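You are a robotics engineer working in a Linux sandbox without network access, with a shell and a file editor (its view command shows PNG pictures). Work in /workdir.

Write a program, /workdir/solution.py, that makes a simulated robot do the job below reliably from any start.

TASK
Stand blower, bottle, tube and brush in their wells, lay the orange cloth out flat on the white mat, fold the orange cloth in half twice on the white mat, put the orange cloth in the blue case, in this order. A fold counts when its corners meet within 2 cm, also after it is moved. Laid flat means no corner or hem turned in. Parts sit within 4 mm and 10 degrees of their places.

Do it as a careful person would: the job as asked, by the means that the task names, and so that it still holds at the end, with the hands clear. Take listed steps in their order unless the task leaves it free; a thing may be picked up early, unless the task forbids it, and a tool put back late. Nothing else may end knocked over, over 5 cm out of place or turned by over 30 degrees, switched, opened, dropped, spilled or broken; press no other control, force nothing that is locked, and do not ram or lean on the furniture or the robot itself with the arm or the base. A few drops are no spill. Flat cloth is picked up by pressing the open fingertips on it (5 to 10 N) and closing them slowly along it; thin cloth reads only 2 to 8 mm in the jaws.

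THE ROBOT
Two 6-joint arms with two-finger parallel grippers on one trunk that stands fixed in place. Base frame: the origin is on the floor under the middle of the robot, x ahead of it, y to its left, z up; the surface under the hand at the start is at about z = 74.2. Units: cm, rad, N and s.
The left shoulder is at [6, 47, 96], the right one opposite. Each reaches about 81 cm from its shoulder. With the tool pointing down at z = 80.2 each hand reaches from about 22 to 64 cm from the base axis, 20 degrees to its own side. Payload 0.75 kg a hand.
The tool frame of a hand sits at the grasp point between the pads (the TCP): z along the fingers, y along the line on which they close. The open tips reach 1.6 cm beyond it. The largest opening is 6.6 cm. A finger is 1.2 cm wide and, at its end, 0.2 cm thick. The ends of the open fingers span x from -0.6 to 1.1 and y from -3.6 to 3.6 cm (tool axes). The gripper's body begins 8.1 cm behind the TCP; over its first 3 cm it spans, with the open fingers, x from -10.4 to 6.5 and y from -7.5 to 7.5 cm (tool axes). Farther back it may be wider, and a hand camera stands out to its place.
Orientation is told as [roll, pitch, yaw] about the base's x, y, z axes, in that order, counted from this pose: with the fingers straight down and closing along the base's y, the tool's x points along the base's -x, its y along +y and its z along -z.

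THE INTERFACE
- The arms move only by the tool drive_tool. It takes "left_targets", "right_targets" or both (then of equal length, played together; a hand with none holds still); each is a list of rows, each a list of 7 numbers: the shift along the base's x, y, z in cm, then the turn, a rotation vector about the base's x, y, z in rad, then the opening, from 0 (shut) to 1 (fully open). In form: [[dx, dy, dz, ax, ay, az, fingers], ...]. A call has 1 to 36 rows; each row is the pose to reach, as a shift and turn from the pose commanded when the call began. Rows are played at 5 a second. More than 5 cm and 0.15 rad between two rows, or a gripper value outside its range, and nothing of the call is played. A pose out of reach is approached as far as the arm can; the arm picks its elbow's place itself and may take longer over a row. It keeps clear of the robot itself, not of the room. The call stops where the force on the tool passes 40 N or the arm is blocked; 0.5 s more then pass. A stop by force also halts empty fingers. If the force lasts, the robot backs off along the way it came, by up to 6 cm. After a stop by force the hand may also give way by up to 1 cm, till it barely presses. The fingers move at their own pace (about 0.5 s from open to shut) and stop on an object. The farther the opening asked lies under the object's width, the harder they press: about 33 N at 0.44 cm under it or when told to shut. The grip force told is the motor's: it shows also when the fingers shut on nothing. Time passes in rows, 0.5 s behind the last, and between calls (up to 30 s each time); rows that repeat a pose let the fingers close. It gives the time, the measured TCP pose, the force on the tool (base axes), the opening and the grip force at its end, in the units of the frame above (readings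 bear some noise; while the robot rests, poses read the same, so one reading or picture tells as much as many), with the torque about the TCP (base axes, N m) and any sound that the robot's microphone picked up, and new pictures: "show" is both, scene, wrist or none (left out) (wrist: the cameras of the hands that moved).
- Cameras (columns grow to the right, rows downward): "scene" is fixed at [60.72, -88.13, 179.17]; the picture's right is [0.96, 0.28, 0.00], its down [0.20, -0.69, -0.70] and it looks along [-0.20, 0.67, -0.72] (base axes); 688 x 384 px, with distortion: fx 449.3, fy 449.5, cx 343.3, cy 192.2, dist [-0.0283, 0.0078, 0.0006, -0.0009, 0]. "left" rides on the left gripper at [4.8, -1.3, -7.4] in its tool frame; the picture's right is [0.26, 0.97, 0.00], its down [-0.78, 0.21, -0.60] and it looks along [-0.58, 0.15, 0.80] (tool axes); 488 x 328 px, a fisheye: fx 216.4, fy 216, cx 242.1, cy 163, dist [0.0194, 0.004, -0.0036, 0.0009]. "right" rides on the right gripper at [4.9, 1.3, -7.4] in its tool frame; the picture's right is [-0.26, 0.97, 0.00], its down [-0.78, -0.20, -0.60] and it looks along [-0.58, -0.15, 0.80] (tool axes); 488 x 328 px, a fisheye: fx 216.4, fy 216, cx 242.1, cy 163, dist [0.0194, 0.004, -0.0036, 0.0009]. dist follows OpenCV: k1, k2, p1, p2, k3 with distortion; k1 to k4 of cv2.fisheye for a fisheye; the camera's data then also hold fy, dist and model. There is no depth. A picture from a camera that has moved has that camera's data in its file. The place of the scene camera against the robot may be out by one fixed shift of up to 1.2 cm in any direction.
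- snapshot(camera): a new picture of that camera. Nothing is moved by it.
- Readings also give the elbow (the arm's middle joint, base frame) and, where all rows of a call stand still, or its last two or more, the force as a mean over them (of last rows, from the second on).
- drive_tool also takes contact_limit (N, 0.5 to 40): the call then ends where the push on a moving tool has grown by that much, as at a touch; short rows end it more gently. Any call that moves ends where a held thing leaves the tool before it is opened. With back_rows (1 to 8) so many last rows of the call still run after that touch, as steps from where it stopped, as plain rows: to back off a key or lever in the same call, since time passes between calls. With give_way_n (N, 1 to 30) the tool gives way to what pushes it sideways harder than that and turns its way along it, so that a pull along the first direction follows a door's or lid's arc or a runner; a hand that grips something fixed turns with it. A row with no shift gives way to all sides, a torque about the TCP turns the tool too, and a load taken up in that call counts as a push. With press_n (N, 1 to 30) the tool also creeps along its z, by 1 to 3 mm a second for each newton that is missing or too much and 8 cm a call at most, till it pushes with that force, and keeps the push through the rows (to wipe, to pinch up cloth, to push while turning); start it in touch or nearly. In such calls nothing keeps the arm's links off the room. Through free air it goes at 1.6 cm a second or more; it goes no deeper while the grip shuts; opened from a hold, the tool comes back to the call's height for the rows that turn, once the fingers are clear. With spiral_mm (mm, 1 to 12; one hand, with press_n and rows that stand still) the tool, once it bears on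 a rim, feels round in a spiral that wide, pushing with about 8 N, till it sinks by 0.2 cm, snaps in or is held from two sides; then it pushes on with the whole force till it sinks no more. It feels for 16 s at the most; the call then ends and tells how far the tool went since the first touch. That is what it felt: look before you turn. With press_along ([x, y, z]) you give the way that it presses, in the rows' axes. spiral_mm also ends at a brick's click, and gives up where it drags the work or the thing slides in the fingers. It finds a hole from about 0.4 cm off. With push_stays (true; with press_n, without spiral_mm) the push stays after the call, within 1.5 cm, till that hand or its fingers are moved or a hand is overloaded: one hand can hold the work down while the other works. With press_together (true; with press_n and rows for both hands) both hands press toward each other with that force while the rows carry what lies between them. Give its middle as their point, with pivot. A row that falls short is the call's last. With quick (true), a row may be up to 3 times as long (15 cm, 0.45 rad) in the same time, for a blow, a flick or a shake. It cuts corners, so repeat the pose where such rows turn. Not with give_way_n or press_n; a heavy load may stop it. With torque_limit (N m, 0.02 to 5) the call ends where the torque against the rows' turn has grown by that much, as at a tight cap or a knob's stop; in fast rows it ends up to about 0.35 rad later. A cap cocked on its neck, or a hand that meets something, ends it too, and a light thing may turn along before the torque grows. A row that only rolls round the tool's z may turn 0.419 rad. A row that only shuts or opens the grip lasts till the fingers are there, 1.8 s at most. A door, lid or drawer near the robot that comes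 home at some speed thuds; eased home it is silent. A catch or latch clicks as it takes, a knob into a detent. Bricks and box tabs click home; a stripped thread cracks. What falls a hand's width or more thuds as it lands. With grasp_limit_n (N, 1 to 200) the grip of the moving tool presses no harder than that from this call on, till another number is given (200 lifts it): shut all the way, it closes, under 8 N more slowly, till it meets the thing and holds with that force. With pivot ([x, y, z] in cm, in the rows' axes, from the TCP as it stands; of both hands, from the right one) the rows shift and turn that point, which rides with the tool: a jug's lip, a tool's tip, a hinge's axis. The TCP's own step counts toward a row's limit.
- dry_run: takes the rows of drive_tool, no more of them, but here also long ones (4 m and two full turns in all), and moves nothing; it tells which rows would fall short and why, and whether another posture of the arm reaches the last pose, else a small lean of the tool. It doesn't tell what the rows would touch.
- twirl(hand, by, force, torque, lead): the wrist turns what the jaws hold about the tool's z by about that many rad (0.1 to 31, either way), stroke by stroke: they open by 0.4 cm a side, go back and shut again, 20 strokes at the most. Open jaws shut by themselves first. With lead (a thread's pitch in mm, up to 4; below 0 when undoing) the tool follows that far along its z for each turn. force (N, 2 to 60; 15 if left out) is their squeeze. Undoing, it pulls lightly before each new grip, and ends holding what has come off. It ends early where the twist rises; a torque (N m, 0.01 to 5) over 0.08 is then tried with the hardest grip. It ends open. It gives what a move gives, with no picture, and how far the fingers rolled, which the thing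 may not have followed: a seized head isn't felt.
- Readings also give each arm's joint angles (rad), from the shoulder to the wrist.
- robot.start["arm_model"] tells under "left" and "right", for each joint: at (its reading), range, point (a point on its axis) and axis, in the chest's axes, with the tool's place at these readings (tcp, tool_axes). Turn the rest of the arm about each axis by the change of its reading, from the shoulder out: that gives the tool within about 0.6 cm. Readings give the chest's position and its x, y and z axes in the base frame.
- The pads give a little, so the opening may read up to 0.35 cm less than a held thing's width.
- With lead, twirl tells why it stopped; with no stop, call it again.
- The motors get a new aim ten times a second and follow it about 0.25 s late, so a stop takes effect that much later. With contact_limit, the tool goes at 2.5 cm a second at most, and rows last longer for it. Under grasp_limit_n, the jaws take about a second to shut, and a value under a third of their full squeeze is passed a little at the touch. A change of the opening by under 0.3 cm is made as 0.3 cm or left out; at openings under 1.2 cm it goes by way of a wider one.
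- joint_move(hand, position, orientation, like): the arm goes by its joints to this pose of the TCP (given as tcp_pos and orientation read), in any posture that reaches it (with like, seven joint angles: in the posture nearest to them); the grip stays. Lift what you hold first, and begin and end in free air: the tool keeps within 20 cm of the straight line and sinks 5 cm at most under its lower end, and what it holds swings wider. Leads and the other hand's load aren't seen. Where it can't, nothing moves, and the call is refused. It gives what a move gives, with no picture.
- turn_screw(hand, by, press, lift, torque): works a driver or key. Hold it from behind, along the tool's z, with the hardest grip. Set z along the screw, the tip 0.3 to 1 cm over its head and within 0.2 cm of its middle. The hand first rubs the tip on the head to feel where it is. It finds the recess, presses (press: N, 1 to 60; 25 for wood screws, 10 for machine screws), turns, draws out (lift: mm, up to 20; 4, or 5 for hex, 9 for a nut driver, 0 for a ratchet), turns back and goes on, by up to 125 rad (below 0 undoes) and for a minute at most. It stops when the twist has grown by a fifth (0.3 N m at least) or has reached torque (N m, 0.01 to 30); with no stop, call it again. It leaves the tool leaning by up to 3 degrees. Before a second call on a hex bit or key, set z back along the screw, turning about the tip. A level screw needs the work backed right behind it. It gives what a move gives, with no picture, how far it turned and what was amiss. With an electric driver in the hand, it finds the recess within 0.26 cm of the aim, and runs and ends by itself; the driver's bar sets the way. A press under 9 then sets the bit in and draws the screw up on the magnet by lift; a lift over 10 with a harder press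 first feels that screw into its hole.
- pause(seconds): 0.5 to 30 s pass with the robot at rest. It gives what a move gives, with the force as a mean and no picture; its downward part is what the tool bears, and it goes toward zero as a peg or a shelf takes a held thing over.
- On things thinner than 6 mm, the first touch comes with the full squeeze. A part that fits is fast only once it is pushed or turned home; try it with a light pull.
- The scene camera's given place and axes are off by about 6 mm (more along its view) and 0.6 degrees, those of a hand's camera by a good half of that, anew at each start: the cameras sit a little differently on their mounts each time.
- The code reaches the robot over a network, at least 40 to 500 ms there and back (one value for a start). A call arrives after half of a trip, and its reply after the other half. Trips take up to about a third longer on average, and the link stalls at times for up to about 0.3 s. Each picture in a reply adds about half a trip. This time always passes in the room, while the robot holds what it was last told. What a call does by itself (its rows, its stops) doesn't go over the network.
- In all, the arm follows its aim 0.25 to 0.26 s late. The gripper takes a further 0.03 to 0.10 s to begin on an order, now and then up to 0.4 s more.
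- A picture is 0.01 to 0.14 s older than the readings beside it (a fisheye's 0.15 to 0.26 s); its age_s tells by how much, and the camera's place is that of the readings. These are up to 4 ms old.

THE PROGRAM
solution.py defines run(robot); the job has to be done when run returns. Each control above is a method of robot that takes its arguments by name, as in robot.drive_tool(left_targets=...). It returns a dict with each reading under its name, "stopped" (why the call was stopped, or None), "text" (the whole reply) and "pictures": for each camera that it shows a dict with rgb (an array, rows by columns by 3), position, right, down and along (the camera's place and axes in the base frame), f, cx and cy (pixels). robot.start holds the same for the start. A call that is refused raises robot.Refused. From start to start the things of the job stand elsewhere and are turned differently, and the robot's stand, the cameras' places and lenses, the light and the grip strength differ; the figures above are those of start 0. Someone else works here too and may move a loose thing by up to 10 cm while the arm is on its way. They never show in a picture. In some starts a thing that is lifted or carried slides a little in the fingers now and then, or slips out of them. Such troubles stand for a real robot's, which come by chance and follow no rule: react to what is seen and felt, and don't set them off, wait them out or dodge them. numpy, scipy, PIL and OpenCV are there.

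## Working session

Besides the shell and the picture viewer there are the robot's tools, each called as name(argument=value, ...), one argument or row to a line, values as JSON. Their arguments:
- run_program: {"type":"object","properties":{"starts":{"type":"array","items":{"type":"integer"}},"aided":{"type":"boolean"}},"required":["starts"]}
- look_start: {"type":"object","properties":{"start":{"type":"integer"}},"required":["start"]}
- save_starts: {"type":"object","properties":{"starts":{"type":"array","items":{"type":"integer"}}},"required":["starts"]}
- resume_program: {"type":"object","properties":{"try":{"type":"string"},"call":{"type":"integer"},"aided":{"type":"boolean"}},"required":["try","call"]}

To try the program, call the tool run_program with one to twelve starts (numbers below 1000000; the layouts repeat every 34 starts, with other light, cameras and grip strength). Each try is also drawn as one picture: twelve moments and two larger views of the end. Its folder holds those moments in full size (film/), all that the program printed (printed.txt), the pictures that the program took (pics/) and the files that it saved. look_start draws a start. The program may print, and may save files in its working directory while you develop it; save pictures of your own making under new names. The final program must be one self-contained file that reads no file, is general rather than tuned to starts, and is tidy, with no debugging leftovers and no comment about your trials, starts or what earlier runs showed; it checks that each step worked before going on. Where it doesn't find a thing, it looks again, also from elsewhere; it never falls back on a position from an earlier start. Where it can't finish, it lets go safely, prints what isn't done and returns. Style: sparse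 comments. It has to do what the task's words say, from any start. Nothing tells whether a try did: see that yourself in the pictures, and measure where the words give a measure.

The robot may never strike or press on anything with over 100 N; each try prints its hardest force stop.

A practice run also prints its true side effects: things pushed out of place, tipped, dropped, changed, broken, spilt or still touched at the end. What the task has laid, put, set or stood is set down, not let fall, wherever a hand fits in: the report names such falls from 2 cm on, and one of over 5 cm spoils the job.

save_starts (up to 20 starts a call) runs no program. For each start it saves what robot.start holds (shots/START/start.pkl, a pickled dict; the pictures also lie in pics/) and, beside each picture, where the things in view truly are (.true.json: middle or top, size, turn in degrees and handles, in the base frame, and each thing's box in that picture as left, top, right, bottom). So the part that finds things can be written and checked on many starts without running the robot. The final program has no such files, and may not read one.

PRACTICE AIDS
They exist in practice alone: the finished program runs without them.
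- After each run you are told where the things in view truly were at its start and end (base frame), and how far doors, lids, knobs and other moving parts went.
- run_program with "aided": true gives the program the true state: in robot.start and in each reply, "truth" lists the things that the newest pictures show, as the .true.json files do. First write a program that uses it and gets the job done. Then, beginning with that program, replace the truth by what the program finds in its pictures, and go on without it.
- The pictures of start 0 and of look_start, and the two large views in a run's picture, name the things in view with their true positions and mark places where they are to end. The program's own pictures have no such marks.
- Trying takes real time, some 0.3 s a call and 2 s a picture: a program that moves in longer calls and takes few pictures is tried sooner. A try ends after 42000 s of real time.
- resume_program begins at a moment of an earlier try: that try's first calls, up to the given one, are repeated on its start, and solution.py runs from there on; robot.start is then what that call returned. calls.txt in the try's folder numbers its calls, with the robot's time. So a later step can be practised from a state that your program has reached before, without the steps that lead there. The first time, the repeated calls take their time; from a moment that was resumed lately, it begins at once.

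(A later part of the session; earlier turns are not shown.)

```bash
cd /workdir; ./last.sh 3 | grep -v "sides\|case off"
```

```text
runs/111_start3
SEEN 0 VARIANT {}
SEEN 0 780.2 area 225 True (0.27, 76.3) 0:0.15*1 1:0.24 2:0.74 3:0.69
  down [ 0.13  0.16  3.89 74.39  9.6 ]
  closing None [(0.35, 28.7)]
  pinch    0:(-6.5 -10.6 2.6) 1:(-5.7 -10.9 2.1) 2:(-6.7 -10.2 1.5) 3:(-7.0 -10.0 2.7) max 1.7 [6.4, 0.35] R (-2.8 -7.5 0.3) top 77.4 [51.3, -20.0]
  raised   0:(-7.9 -8.1 6.8) 1:(-6.7 -8.5 5.2) 2:(-8.2 -7.8 4.9) 3:(-7.9 -7.6 6.7) max 2.1 [6.4, 0.35] R (-3.9 -4.6 5.2) top 82.1 [51.3, -20.0]
  beneath 0.17
  in       0:(-12.7 -40.1 4.5) 1:(-11.2 -41.4 2.3) 2:(-13.2 -39.5 1.6) 3:(-12.8 -39.6 4.0) max 3.0 [6.4, 0.35] R (-8.1 -37.9 1.9) top 79.1 [51.3, -20.0]
  in       0:(-12.1 -41.4 2.1) 1:(-11.0 -41.2 0.6) 2:(-12.9 -39.8 0.8) 3:(-12.4 -40.5 2.2) max 2.4 [6.4, 0.35] R (-7.8 -37.9 1.7) top 78.3 [51.3, -20.0]
  STOWED   0:(-12.7 -41.6 0.5) 1:(-12.4 -41.8 0.5) 2:(-13.1 -40.0 0.4) 3:(-12.8 -40.6 1.0) max 1.9 [6.4, 2.0] R (-7.8 -40.6 9.1) top 77.5 [51.3, -20.0]
SEEN 1 823.7 area 238 True (0.25, 77.5) 0:0.90*0 1:0.55 2:0.48 3:0.76

runs/112_start3
SEEN 0 VARIANT {'short': 1}
SEEN 0 780.1 area 225 True (0.27, 76.3) 0:0.14*1 1:0.17 2:0.77 3:0.68
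  down [ 0.18  0.16  3.86 74.51  6.7 ]
  closing None [(0.3, 33.2)]
  pinch    0:(-7.5 -11.3 2.2) 1:(-6.5 -11.1 2.0) 2:(-9.4 -11.0 0.1) 3:(-7.7 -10.8 2.1) max 3.5 [6.4, 0.3] R (-2.9 -9.5 0.4) top 76.5 [51.3, -20.0]
  raised   0:(-8.6 -8.1 7.0) 1:(-7.5 -7.5 6.8) 2:(-10.2 -10.1 0.3) 3:(-8.6 -7.5 6.8) max 7.5 [6.4, 0.3] R (-3.7 -6.3 5.6) top 81.5 [51.3, -20.0]
  beneath 1.0
  back     0:(-8.3 -11.8 0.6) 1:(-8.4 -11.9 0.4) 2:(-10.3 -10.5 0.3) 3:(-8.2 -10.9 0.8) max 2.4 [6.4, 3.73] R (-2.9 -11.1 6.2) top 75.9 [51.3, -20.0]
LOST a layer has stayed on the mat
SEEN 1 814.2 area 226 True (0.27, 75.9) 0:0.01*2 1:0.00*1 2:0.04 3:0.81 4:0.51
  down [-0.04 -0.05  3.48 74.32 12.8 ]
  closing None [(0.38, 32.7)]
  pinch    0:(-7.4 -7.7 4.3) 1:(-5.9 -7.6 3.3) 2:(-8.0 -9.2 2.1) 3:(-7.1 -7.3 4.1) max 2.9 [6.4, 0.38] R (-2.9 -7.1 0.2) top 78.6 [51.3, -20.0]
  raised   0:(-8.4 -5.5 8.6) 1:(-6.9 -5.0 8.1) 2:(-9.2 -4.8 6.6) 3:(-7.5 -6.0 9.0) max 3.2 [6.4, 0.35] R (-3.4 -3.8 5.5) top 83.7 [51.3, -20.0]
  beneath 0.0
  in       0:(-12.2 -38.9 5.7) 1:(-10.3 -39.4 5.1) 2:(-12.8 -40.3 3.7) 3:(-11.5 -39.1 6.3) max 3.1 [6.4, 0.35] R (-7.4 -38.0 2.1) top 80.6 [51.3, -20.0]
  in       0:(-11.9 -40.4 4.3) 1:(-9.7 -40.8 3.4) 2:(-12.0 -40.5 3.5) 3:(-11.2 -40.9 4.4) max 2.4 [6.4, 0.35] R (-7.0 -37.9 1.5) top 79.1 [51.3, -20.0]
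  STOWED   0:(-11.7 -42.4 1.2) 1:(-11.1 -42.7 0.5) 2:(-13.3 -41.5 0.3) 3:(-11.2 -42.3 1.6) max 2.6 [6.4, 1.95] R (-7.2 -40.3 8.8) top 76.7 [51.3, -20.0]
SEEN 2 869.0 area 240 True (0.27, 76.7) 0:0.00*2 1:0.00*1 2:0.00 3:0.12 4:0.79 5:0.86

runs/113_start3
SEEN 0 VARIANT {'m': 2}
SEEN 0 780.1 area 226 True (0.27, 76.3) 0:0.11*1 1:0.18 2:0.75 3:0.65
  down [-0.06  0.04  3.43 74.29 18.3 ]
  closing None [(0.35, 24.0)]
  pinch    0:(-7.5 -9.9 2.6) 1:(-6.0 -10.8 0.1) 2:(-7.4 -10.5 0.1) 3:(-7.6 -9.4 2.7) max 3.4 [6.4, 0.35] R (-3.9 -7.8 0.2) top 77.5 [51.3, -20.0]
  raised   0:(-8.8 -7.2 7.0) 1:(-6.6 -7.5 5.0) 2:(-7.7 -7.5 4.7) 3:(-8.7 -6.8 7.4) max 3.3 [6.4, 0.35] R (-4.7 -4.5 5.5) top 82.6 [51.3, -20.0]
  beneath 0.0
  in       0:(-12.7 -40.1 4.0) 1:(-10.8 -40.7 2.0) 2:(-12.5 -39.9 1.8) 3:(-12.6 -39.7 4.2) max 3.0 [6.4, 0.35] R (-8.8 -37.9 1.9) top 79.2 [51.3, -20.0]
  in       0:(-12.5 -40.9 2.4) 1:(-10.5 -40.6 0.6) 2:(-12.3 -39.8 0.7) 3:(-12.5 -40.7 2.7) max 2.9 [6.4, 0.35] R (-8.6 -37.9 1.7) top 78.3 [51.3, -20.0]
  STOWED   0:(-12.3 -41.5 0.9) 1:(-11.8 -41.3 0.3) 2:(-12.9 -39.7 0.3) 3:(-12.3 -40.8 1.3) max 2.0 [6.4, 2.0] R (-8.6 -40.6 9.1) top 77.6 [51.3, -20.0]
SEEN 1 823.9 area 240 True (0.25, 77.6) 0:0.57*1 1:0.30 2:0.58 3:0.81
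```

View /workdir/v/a.png

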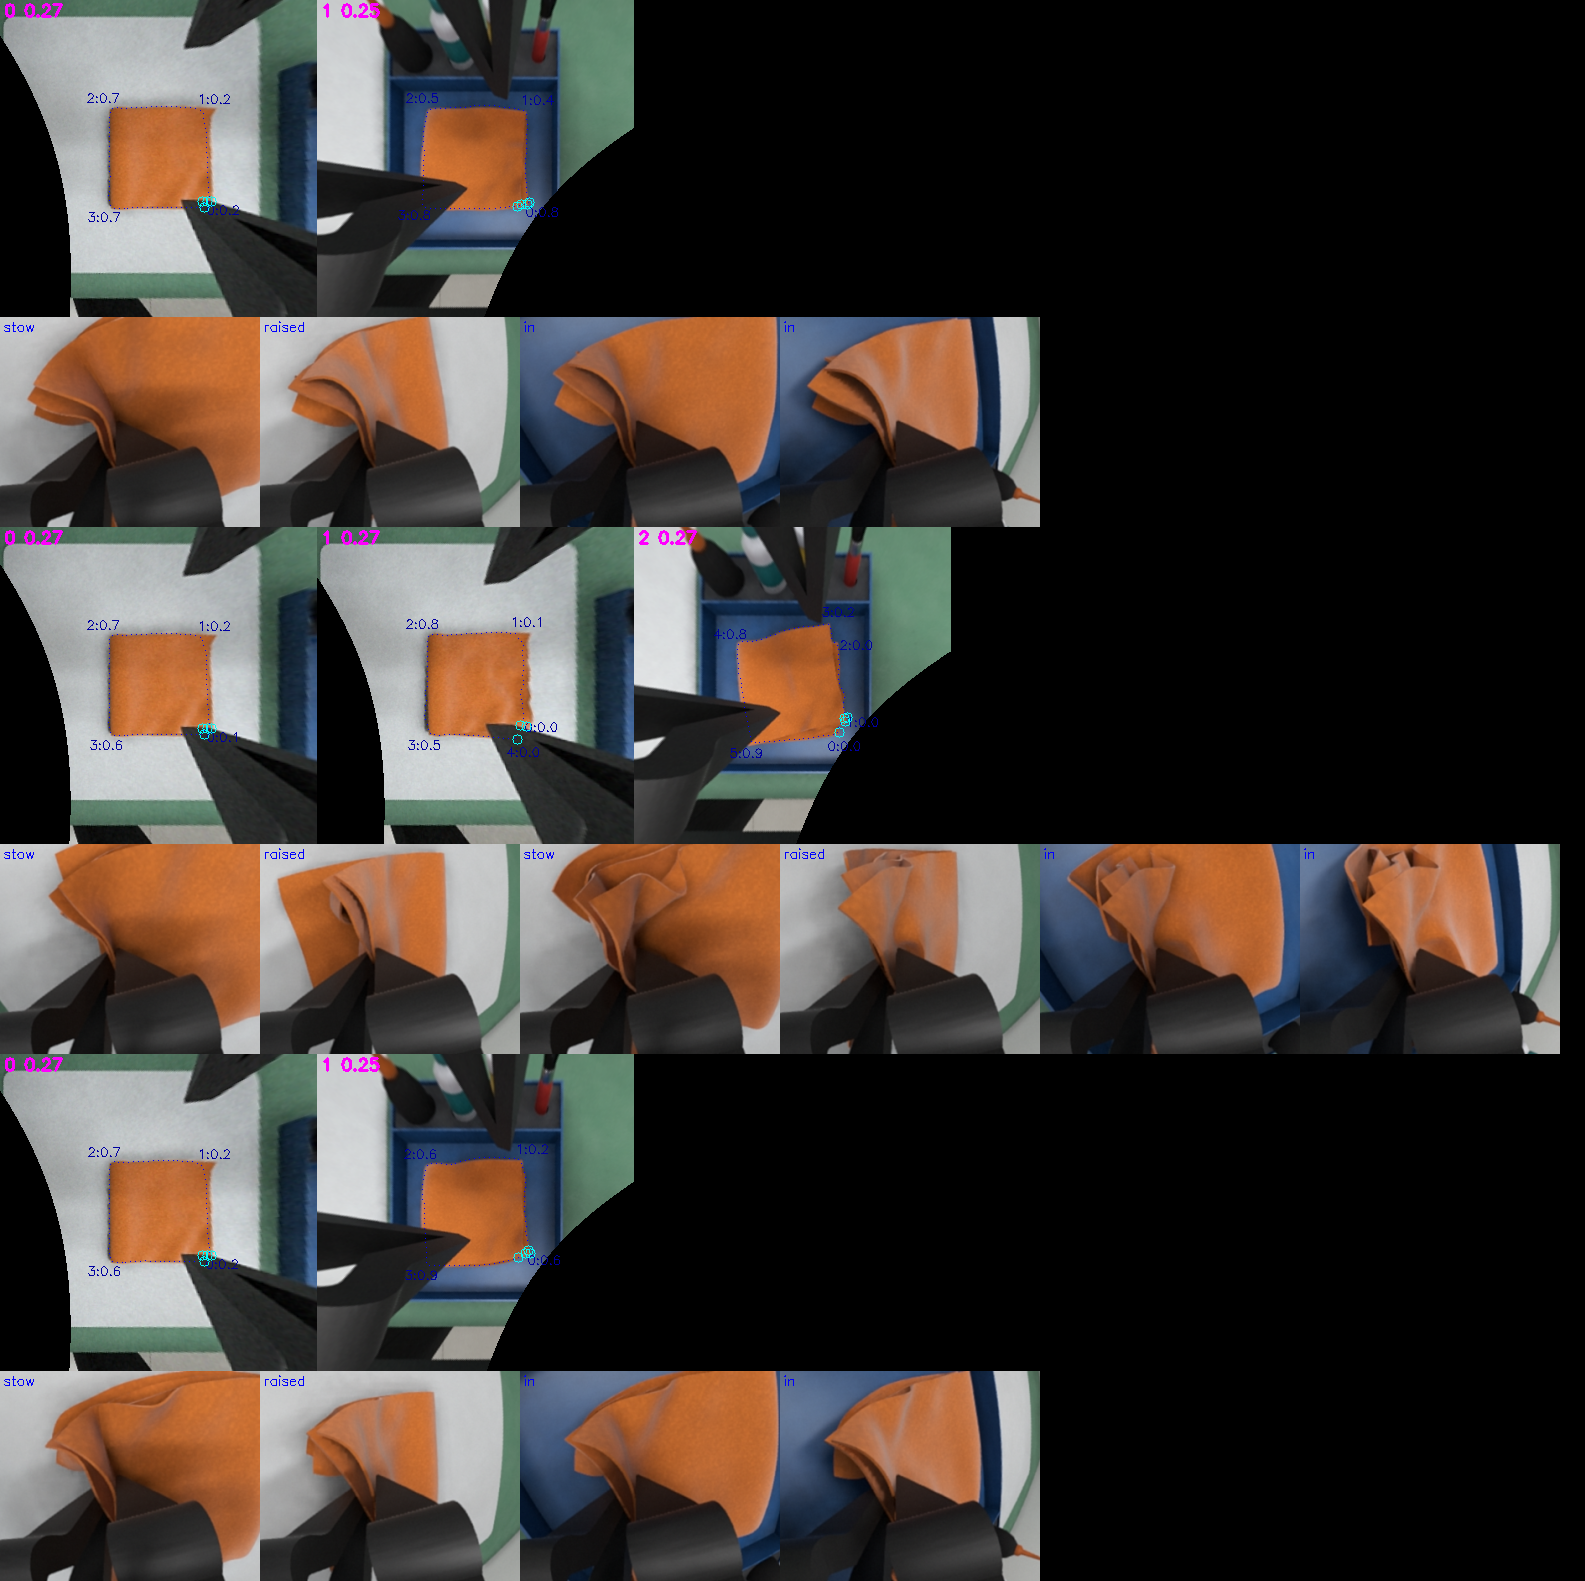

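```bash
cd /workdir; cat > e58.py <<'EOF'
def stow(self, outline):
    arm, edge, back = self.right, Edge(outline), self.case.R[:, 1]
    flap, along = V.get('f',4.0),V.get('a',6.2)
    width = flap + 1.3
    grip = Grip(edge.loose + along * edge.along + (flap - width / 2) * edge.inward, bearing(edge.inward), width, width / 2 * edge.inward, slope=0.06)
    assert self.can_take(arm, grip)
    self.hover({arm: grip})
    self.pinch({arm: grip}, press=5, squeeze=200, thickness=0.25)
    tell(self, "pinch"); wide(self, "stow", arm)
    H=V.get('H',7)
    self.draw({arm: [(arm.tip + V.get('in',1) * edge.inward + H * UP, grip.closing)]}, step=1.2, rest=3)
    tell(self, "raised"); wide(self, "raised", arm)
    self.cloth_at = self.case.point(0, 0, Case.FLOOR)
    for places, lean in V['path']:
        self.draw({arm: [(self.case.point(along - 7.5, Case.HALF - way, Case.FLOOR + z), bearing(back)) for way, z in places]}, step=1.2, leans={arm: lean * back},rest=2)
        tell(self, "in"); wide(self, "in", arm)
    self.release({arm: 2.5 * (UP - back)}, {arm: lean * back})
    tell(self, "STOWED")
def run(robot):
    e=Exp(robot,'/workdir/runs/029_start3/packed'); V.update(popq()); log('SEEN 0 VARIANT',V)
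    def body(c):
        c.case=Case(*c.case.place+[-.2,-.6,0]); c.cloth_at=c.mat.point(-2,-4)
        stow(c,seen(c,27)); seen(c,27)
    record(e.c,robot,body)
EOF
./build.sh e58.py;  echo '[{"path":[[[[-5,7.5],[0,8.5],[5,8],[12,5.5]],0],[[[17,1.0]],0.4],[[[14.5,0.8]],0.4]]},{"H":16,"in":4,"path":[[[[2,17]],0],[[[4.5,11],[7,9],[12,5]],0],[[[15,1.6]],0.5]]},{}]' > queue.json
```

```text
(no output)
```

resume_program(
  try="100_start3",
  call=451,
  aided=true,
)

```text
start 3: the program ran to its end; ended at 824 s after 28 calls; force stops 0; side effects: none; picture: runs/114_start3/film.png
truly, at the start (base frame, cm): black air blower middle [65.7, 27.0, 79.4], turned -166.0 degrees; white spray bottle middle [56.9, 35.1, 79.1], turned 154.0 degrees; yellow swab tube middle [44.6, 55.5, 78.2], turned 93.0 degrees; red keyboard brush middle [54.5, 29.1, 78.6], turned -87.0 degrees; orange cloth middle [31.4, 35.8, 75.7], its own corners [[27.6, 35.3, 74.1], [34.2, 29.2, 74.1], [34.2, 30.2, 76.7], [34.9, 48.3, 74.2]], 24% lying open; white mat top [43.5, 6.0, 74.2], turned -90.0 degrees; blue case top [37.0, -27.5, 74.4], turned -90.0 degrees; blue case middle [40.2, -27.5, 75.5], turned -90.0 degrees
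truly, at the end (base frame, cm): black air blower middle [51.3, -20.0, 79.8], turned 76.0 degrees; white spray bottle middle [51.5, -26.3, 79.5], turned 95.0 degrees; yellow swab tube middle [51.3, -31.7, 78.6], turned 29.0 degrees; red keyboard brush middle [51.4, -36.7, 79.0], turned -136.0 degrees; orange cloth middle [36.7, -27.6, 74.9], its own corners [[30.6, -35.3, 74.7], [30.3, -35.3, 74.5], [30.0, -33.9, 74.5], [30.7, -34.7, 75.0]], 26% lying open; white mat top [43.5, 6.0, 74.2], turned -90.0 degrees; blue case top [36.7, -28.0, 74.4], turned -90.0 degrees; blue case middle [40.0, -28.0, 75.5], turned -90.0 degrees
```

resume_program(
  try="100_start3",
  call=451,
  aided=true,
)

```text
start 3: the program ran to its end; ended at 836 s after 34 calls; force stops 0; side effects: none; picture: runs/115_start3/film.png
truly, at the start (base frame, cm): black air blower middle [65.7, 27.0, 79.4], turned -166.0 degrees; white spray bottle middle [56.9, 35.1, 79.1], turned 154.0 degrees; yellow swab tube middle [44.6, 55.5, 78.2], turned 93.0 degrees; red keyboard brush middle [54.5, 29.1, 78.6], turned -87.0 degrees; orange cloth middle [31.4, 35.8, 75.7], its own corners [[27.6, 35.3, 74.1], [34.2, 29.2, 74.1], [34.2, 30.2, 76.7], [34.9, 48.3, 74.2]], 24% lying open; white mat top [43.5, 6.0, 74.2], turned -90.0 degrees; blue case top [37.0, -27.5, 74.4], turned -90.0 degrees; blue case middle [40.2, -27.5, 75.5], turned -90.0 degrees
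truly, at the end (base frame, cm): black air blower middle [51.3, -20.0, 79.8], turned 76.0 degrees; white spray bottle middle [51.5, -26.3, 79.5], turned 95.0 degrees; yellow swab tube middle [51.3, -31.7, 78.6], turned 29.0 degrees; red keyboard brush middle [51.4, -36.7, 79.0], turned -136.0 degrees; orange cloth middle [36.8, -27.9, 75.1], its own corners [[30.8, -35.2, 77.0], [32.2, -34.8, 77.2], [31.0, -34.6, 75.7], [31.0, -34.7, 77.0]], 25% lying open; white mat top [43.5, 6.0, 74.2], turned -90.0 degrees; blue case top [36.7, -28.0, 74.4], turned -90.0 degrees; blue case middle [40.0, -28.0, 75.5], turned -90.0 degrees
```

```bash
cd /workdir; ./last.sh 2 | grep -v "sides\|case off"
```

```text
runs/114_start3
SEEN 0 VARIANT {'path': [[[[-5, 7.5], [0, 8.5], [5, 8], [12, 5.5]], 0], [[[17, 1.0]], 0.4], [[[14.5, 0.8]], 0.4]]}
SEEN 0 780.1 area 226 True (0.27, 76.3) 0:0.11*1 1:0.18 2:0.75 3:0.65
  down [ 0.03  0.13  3.48 74.36  9.2 ]
  closing None [(0.35, 29.1)]
  pinch    0:(-6.7 -10.3 3.0) 1:(-5.6 -10.2 2.9) 2:(-6.5 -10.1 2.2) 3:(-7.4 -9.7 2.6) max 1.9 [6.4, 0.35] R (-2.9 -7.6 0.2) top 77.5 [51.3, -20.0]
  raised   0:(-8.9 -8.1 8.8) 1:(-7.8 -8.1 8.5) 2:(-8.2 -8.6 7.2) 3:(-8.9 -7.8 8.6) max 1.8 [6.4, 0.35] R (-3.8 -6.7 6.1) top 83.3 [51.3, -20.0]
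  in       0:(-13.0 -35.7 9.1) 1:(-12.2 -35.4 8.7) 2:(-12.7 -36.2 7.2) 3:(-13.0 -35.4 8.9) max 2.0 [6.4, 0.35] R (-8.1 -34.7 6.2) top 83.4 [51.3, -20.0]
  in       0:(-12.8 -42.4 3.3) 1:(-11.9 -42.0 3.2) 2:(-12.6 -41.9 1.4) 3:(-12.8 -42.0 3.2) max 2.0 [6.4, 0.35] R (-8.1 -40.0 1.1) top 78.2 [51.3, -20.0]
  in       0:(-12.7 -40.2 3.4) 1:(-11.8 -39.8 3.2) 2:(-12.5 -39.7 1.4) 3:(-12.8 -39.7 3.3) max 2.1 [6.4, 0.35] R (-8.0 -37.8 1.1) top 78.2 [51.3, -20.0]
  STOWED   0:(-12.9 -41.3 0.5) 1:(-13.2 -41.3 0.3) 2:(-13.5 -39.9 0.3) 3:(-12.8 -40.7 0.8) max 1.5 [6.4, 1.98] R (-7.9 -40.2 10.8) top 77.3 [51.3, -20.0]
SEEN 1 824.1 area 241 True (0.26, 77.3) 0:0.78*1 1:0.70 2:0.78 3:0.85

runs/115_start3
SEEN 0 VARIANT {'H': 16, 'in': 4, 'path': [[[[2, 17]], 0], [[[4.5, 11], [7, 9], [12, 5]], 0], [[[15, 1.6]], 0.5]]}
SEEN 0 780.1 area 226 True (0.27, 76.3) 0:0.11*1 1:0.18 2:0.75 3:0.65
  down [-0.09  0.03  3.53 74.33  9.6 ]
  closing None [(0.35, 28.9)]
  pinch    0:(-7.1 -10.3 3.1) 1:(-5.8 -9.5 3.0) 2:(-6.7 -10.0 2.2) 3:(-7.6 -9.8 2.8) max 1.8 [6.4, 0.35] R (-3.2 -7.9 0.2) top 77.5 [51.3, -20.0]
  raised   0:(-9.0 -5.3 17.5) 1:(-7.8 -4.5 17.4) 2:(-8.4 -5.2 15.9) 3:(-8.8 -4.9 17.3) max 1.8 [6.4, 0.35] R (-3.9 -3.3 15.6) top 93.0 [51.3, -20.0]
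  in       0:(-13.0 -26.0 20.4) 1:(-11.8 -25.5 19.9) 2:(-12.6 -26.4 18.5) 3:(-12.8 -25.7 20.1) max 2.0 [6.4, 0.35] R (-8.0 -25.0 17.4) top 94.7 [51.3, -20.
  in       0:(-13.3 -36.0 8.1) 1:(-12.1 -35.5 7.5) 2:(-12.9 -36.7 6.1) 3:(-13.1 -35.7 7.9) max 2.2 [6.4, 0.35] R (-8.3 -35.1 5.1) top 82.4 [51.3, -20.0]
  in       0:(-12.6 -40.8 3.5) 1:(-11.4 -40.2 3.8) 2:(-12.2 -40.3 2.3) 3:(-12.4 -40.4 3.6) max 1.7 [6.4, 0.35] R (-7.9 -38.1 2.0) top 78.9 [51.3, -20.0]
  STOWED   0:(-12.7 -41.2 2.8) 1:(-11.3 -40.8 3.0) 2:(-12.5 -40.6 1.5) 3:(-12.5 -40.7 2.8) max 1.9 [6.4, 2.02] R (-7.9 -40.7 11.6) top 77.9 [51.3, -20.0]
SEEN 1 835.7 area 227 True (0.25, 77.9) 0:0.96 1:0.54 2:0.70 3:0.92
```

View /workdir/v/a.png

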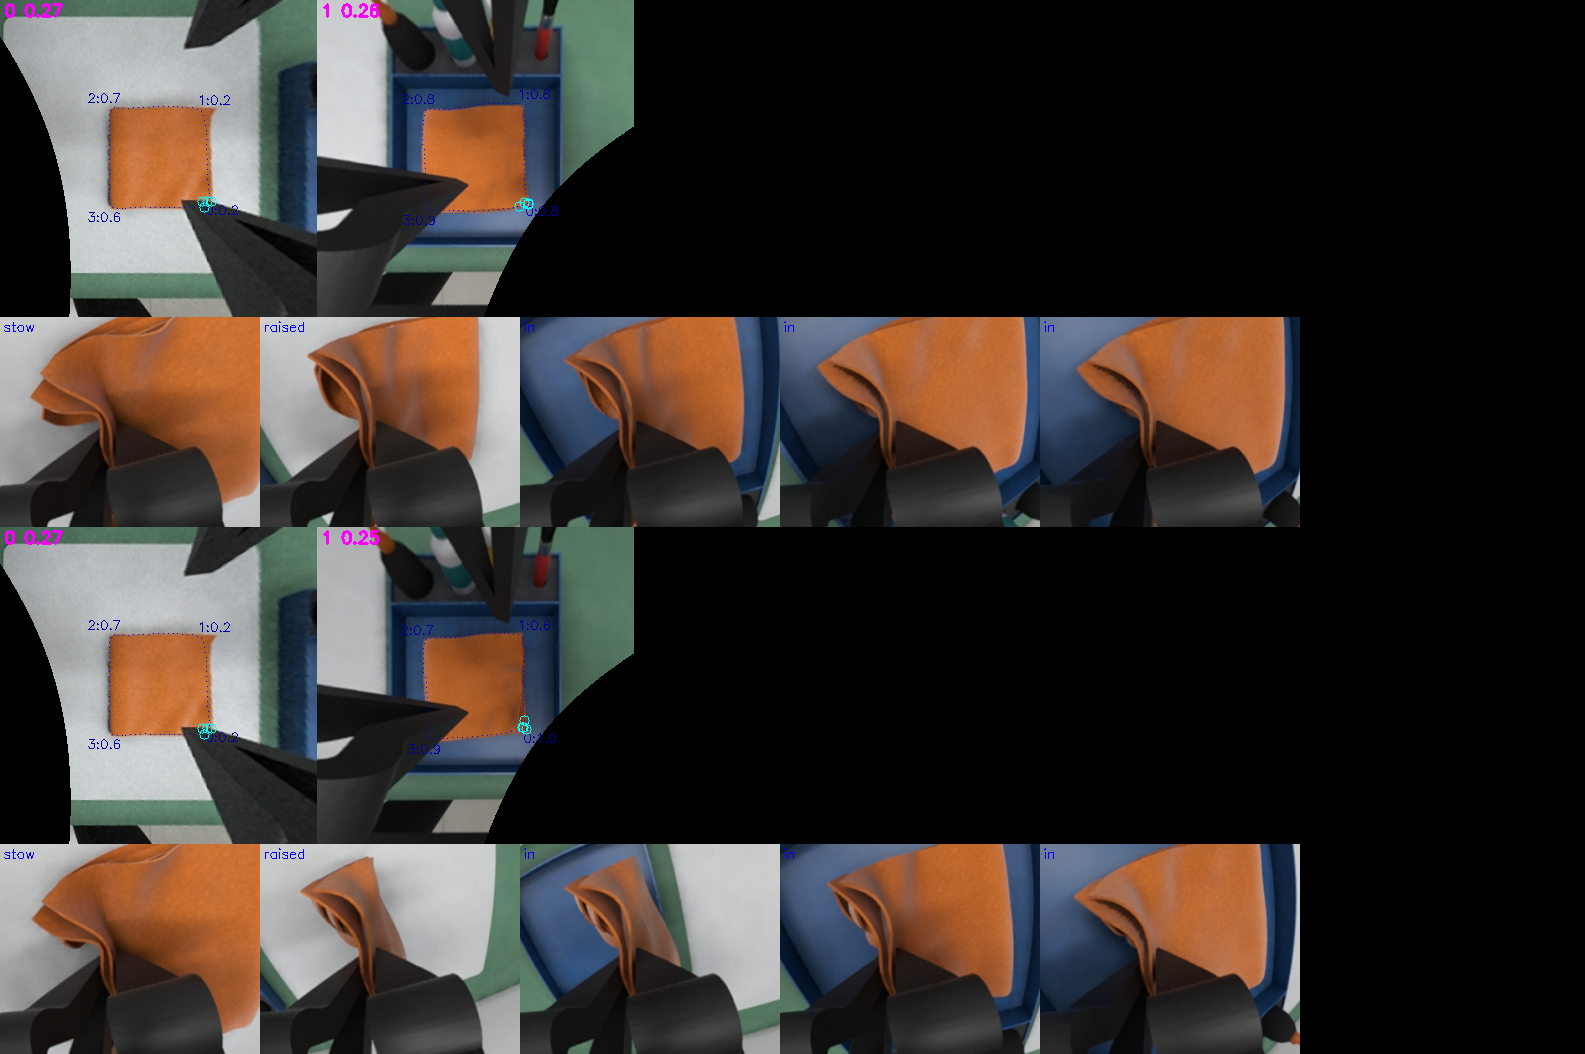

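```bash
cd /workdir; python3 - <<'EOF'
s=open('src/g_fold.py').read()
a=s.index("        self.draw({arm: [(arm.tip + 3 * edge.inward + 6 * UP")
s=s[:a]+'''        self.draw({arm: [(arm.tip + 3 * edge.inward + 5 * UP, grip.closing)]}, step=1.2, rest=3, leans={arm: 0.25 * edge.inward})
        view = self.look(arm)
        beneath = [edge.loose + x * edge.along + y * edge.inward for x in range(0, 8) for y in (2, 2.5, 3)]
        tell(self, "raised"); wide(self, "raised", arm); log("  beneath", np.mean(warmth(sample(view.colours(), view.project(beneath))) > WARM))  #D
        if np.mean(warmth(sample(view.colours(), view.project(beneath))) > WARM) > 0.6:
            self.misses += 1
            self.go(arm, (pinched[0] + 0.5 * UP, pinched[1]), step=1)
            self.unpinch({arm: grip})
            tell(self, "back")  #D
            raise Lost("a layer has stayed on the mat")
        rough = Case.guess(self.scene(), self.mat)
        log("  case off", rough and rough.place - self.case.place)  #D
        if rough and norm(rough.centre - self.case.centre) > 2:
            self.place_case(rough)
        places = (2, 16), (4.5, 11), (7, 9), (12, 5)
        if V.get("drag"): places = (-5, 7.5), (0, 8.5), (5, 8), (12, 5.5)  #D
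        self.draw({arm: [(at_height(arm.tip, MAT_Z + (7 if V.get("drag") else 16)), grip.closing)]}, step=1.2)
        self.cloth_at = self.case.point(0, 0, Case.FLOOR)
        for places, lean in (places, 0.0), ([(15, 0.8)], 0.4):
            self.draw({arm: [(self.case.point(along - 7.5, Case.HALF - way, Case.FLOOR + z), bearing(back)) for way, z in places]},
                      step=1.2, leans={arm: lean * back})
        tell(self, "in"); wide(self, "in", arm)  #D
        self.release({arm: UP - 3.3 * back}, {arm: lean * back})
        tell(self, "STOWED")  #D
'''
s=s.replace("        flap = V.get('flap', flap)  #D\n","")
open('src/g_fold.py','w').write(s)
EOF
cat > full.py <<'EOF'
ROUNDS=18
def run(robot):
    V['drag']=int(abs(robot.start['left_tcp_pos'][0])*100)%2; log('VARIANT',V)
    def body(c):
        try:
            c.calibrate(); c.calibrated=1; c.pack_items()
            c.park(*c.arms); checkpoint(c,'packed'); log('CALL',c.ncalls)
            c.pack_cloth(); c.park(*c.arms); log('DONE',c.reading['t'],c.ncalls)
        except Trouble as e:
            log('FAILED',traceback.format_exc()[-500:]); print('FAILED',e); c.let_go_of_all()
    record(Job,robot,body)
EOF
./build.sh full.py; sed -n 195,214p dev.py; sed -n 333,337p dev.py; sed -n 245,247p dev.py; python3 -m pyflakes solution.py | head
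```

```text
    return im
NOTES=[]
def note(c,o):
    t=truth(c,'cloth'); own=np.array(t['own_corners'])+getattr(c,'off',0) if t else None
    NOTES.append(dict(views=o.views,centre=o.centre,own=own,t=c.reading['t'],open=t and t['lies_open'],top=t and t['top_z'],mat=c.mat))
    dump(NOTES[-1],'note%02d'%(len(NOTES)-1))
    log('SEEN',len(NOTES)-1,c.reading['t'],'area',round(o.area),o.whole,t and (t['lies_open'],t['top_z']),
        ' '.join(f"{i}:{v.score:.2f}"+('*%d'%norm(own-v.point).argmin() if t and norm(own-v.point).min()<1.2 else '') for i,v in enumerate(o.vertices)))
def draw_note(n,k=0,size=420,half=27,o=None,label=''):
    o=o or Outline(n['views'],n['centre']); g=Grid(o.centre,half,2*half/size); v=o.views[k]
    im=np.nan_to_num(g.draw(v,v.rgb.astype(np.float32),MAT_Z+.1)).clip(0,255).astype(np.uint8)[::-1,::-1].copy()
    px=lambda p: tuple(int(x) for x in (size-g.cell(p))[::-1])
    for p in o.points[::3]: cv2.circle(im,px(p),0,(0,0,255),-1)
    for i,x in enumerate(o.vertices):
        cv2.putText(im,f'{i}:{x.score:.1f}',tuple(np.add(px(x.point+2.2*x.outward),(-14,4)).tolist()),0,.42,(0,0,160),1)
    if n['own'] is not None:
        for i,p in enumerate(n['own']): cv2.circle(im,px(p),5,(0,255,255),1)
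    cv2.putText(im,f"{label} {n['open']}",(4,16),0,.55,(255,0,255),2)
    return im
SNAPS=[]
def rel(c,tag):
    if not truth(c,'cloth'): return log(tag,[(a.opening,c.reading[a.name+'_grasp_force']) for a in c.arms if a.opening<1.5])
    o=cc(c); m=o.mean(0); p=pairs(c)
    log(tag,'mid',m[:2],' '.join(f'{i}:({a:.1f} {b:.1f} {z:.1f})' for i,(a,b,z) in enumerate(np.c_[(o-m)[:,:2],o[:,2]-MAT_Z])),'pairs',p,[(a.opening,c.reading[a.name+'_grasp_force']) for a in c.arms if a.opening<1.5],'top',truth(c,'cloth')['top_z'])
def big(c,tag,arm):
def pairs(c):
    if not truth(c,'cloth'): return None
    o=np.array(truth(c,'cloth')['own_corners']); return np.array([norm(o[i]-o[j]) for i,j in ((0,1),(1,2),(2,3),(3,0),(0,2),(1,3))])
python3.13: No module named pyflakes
```

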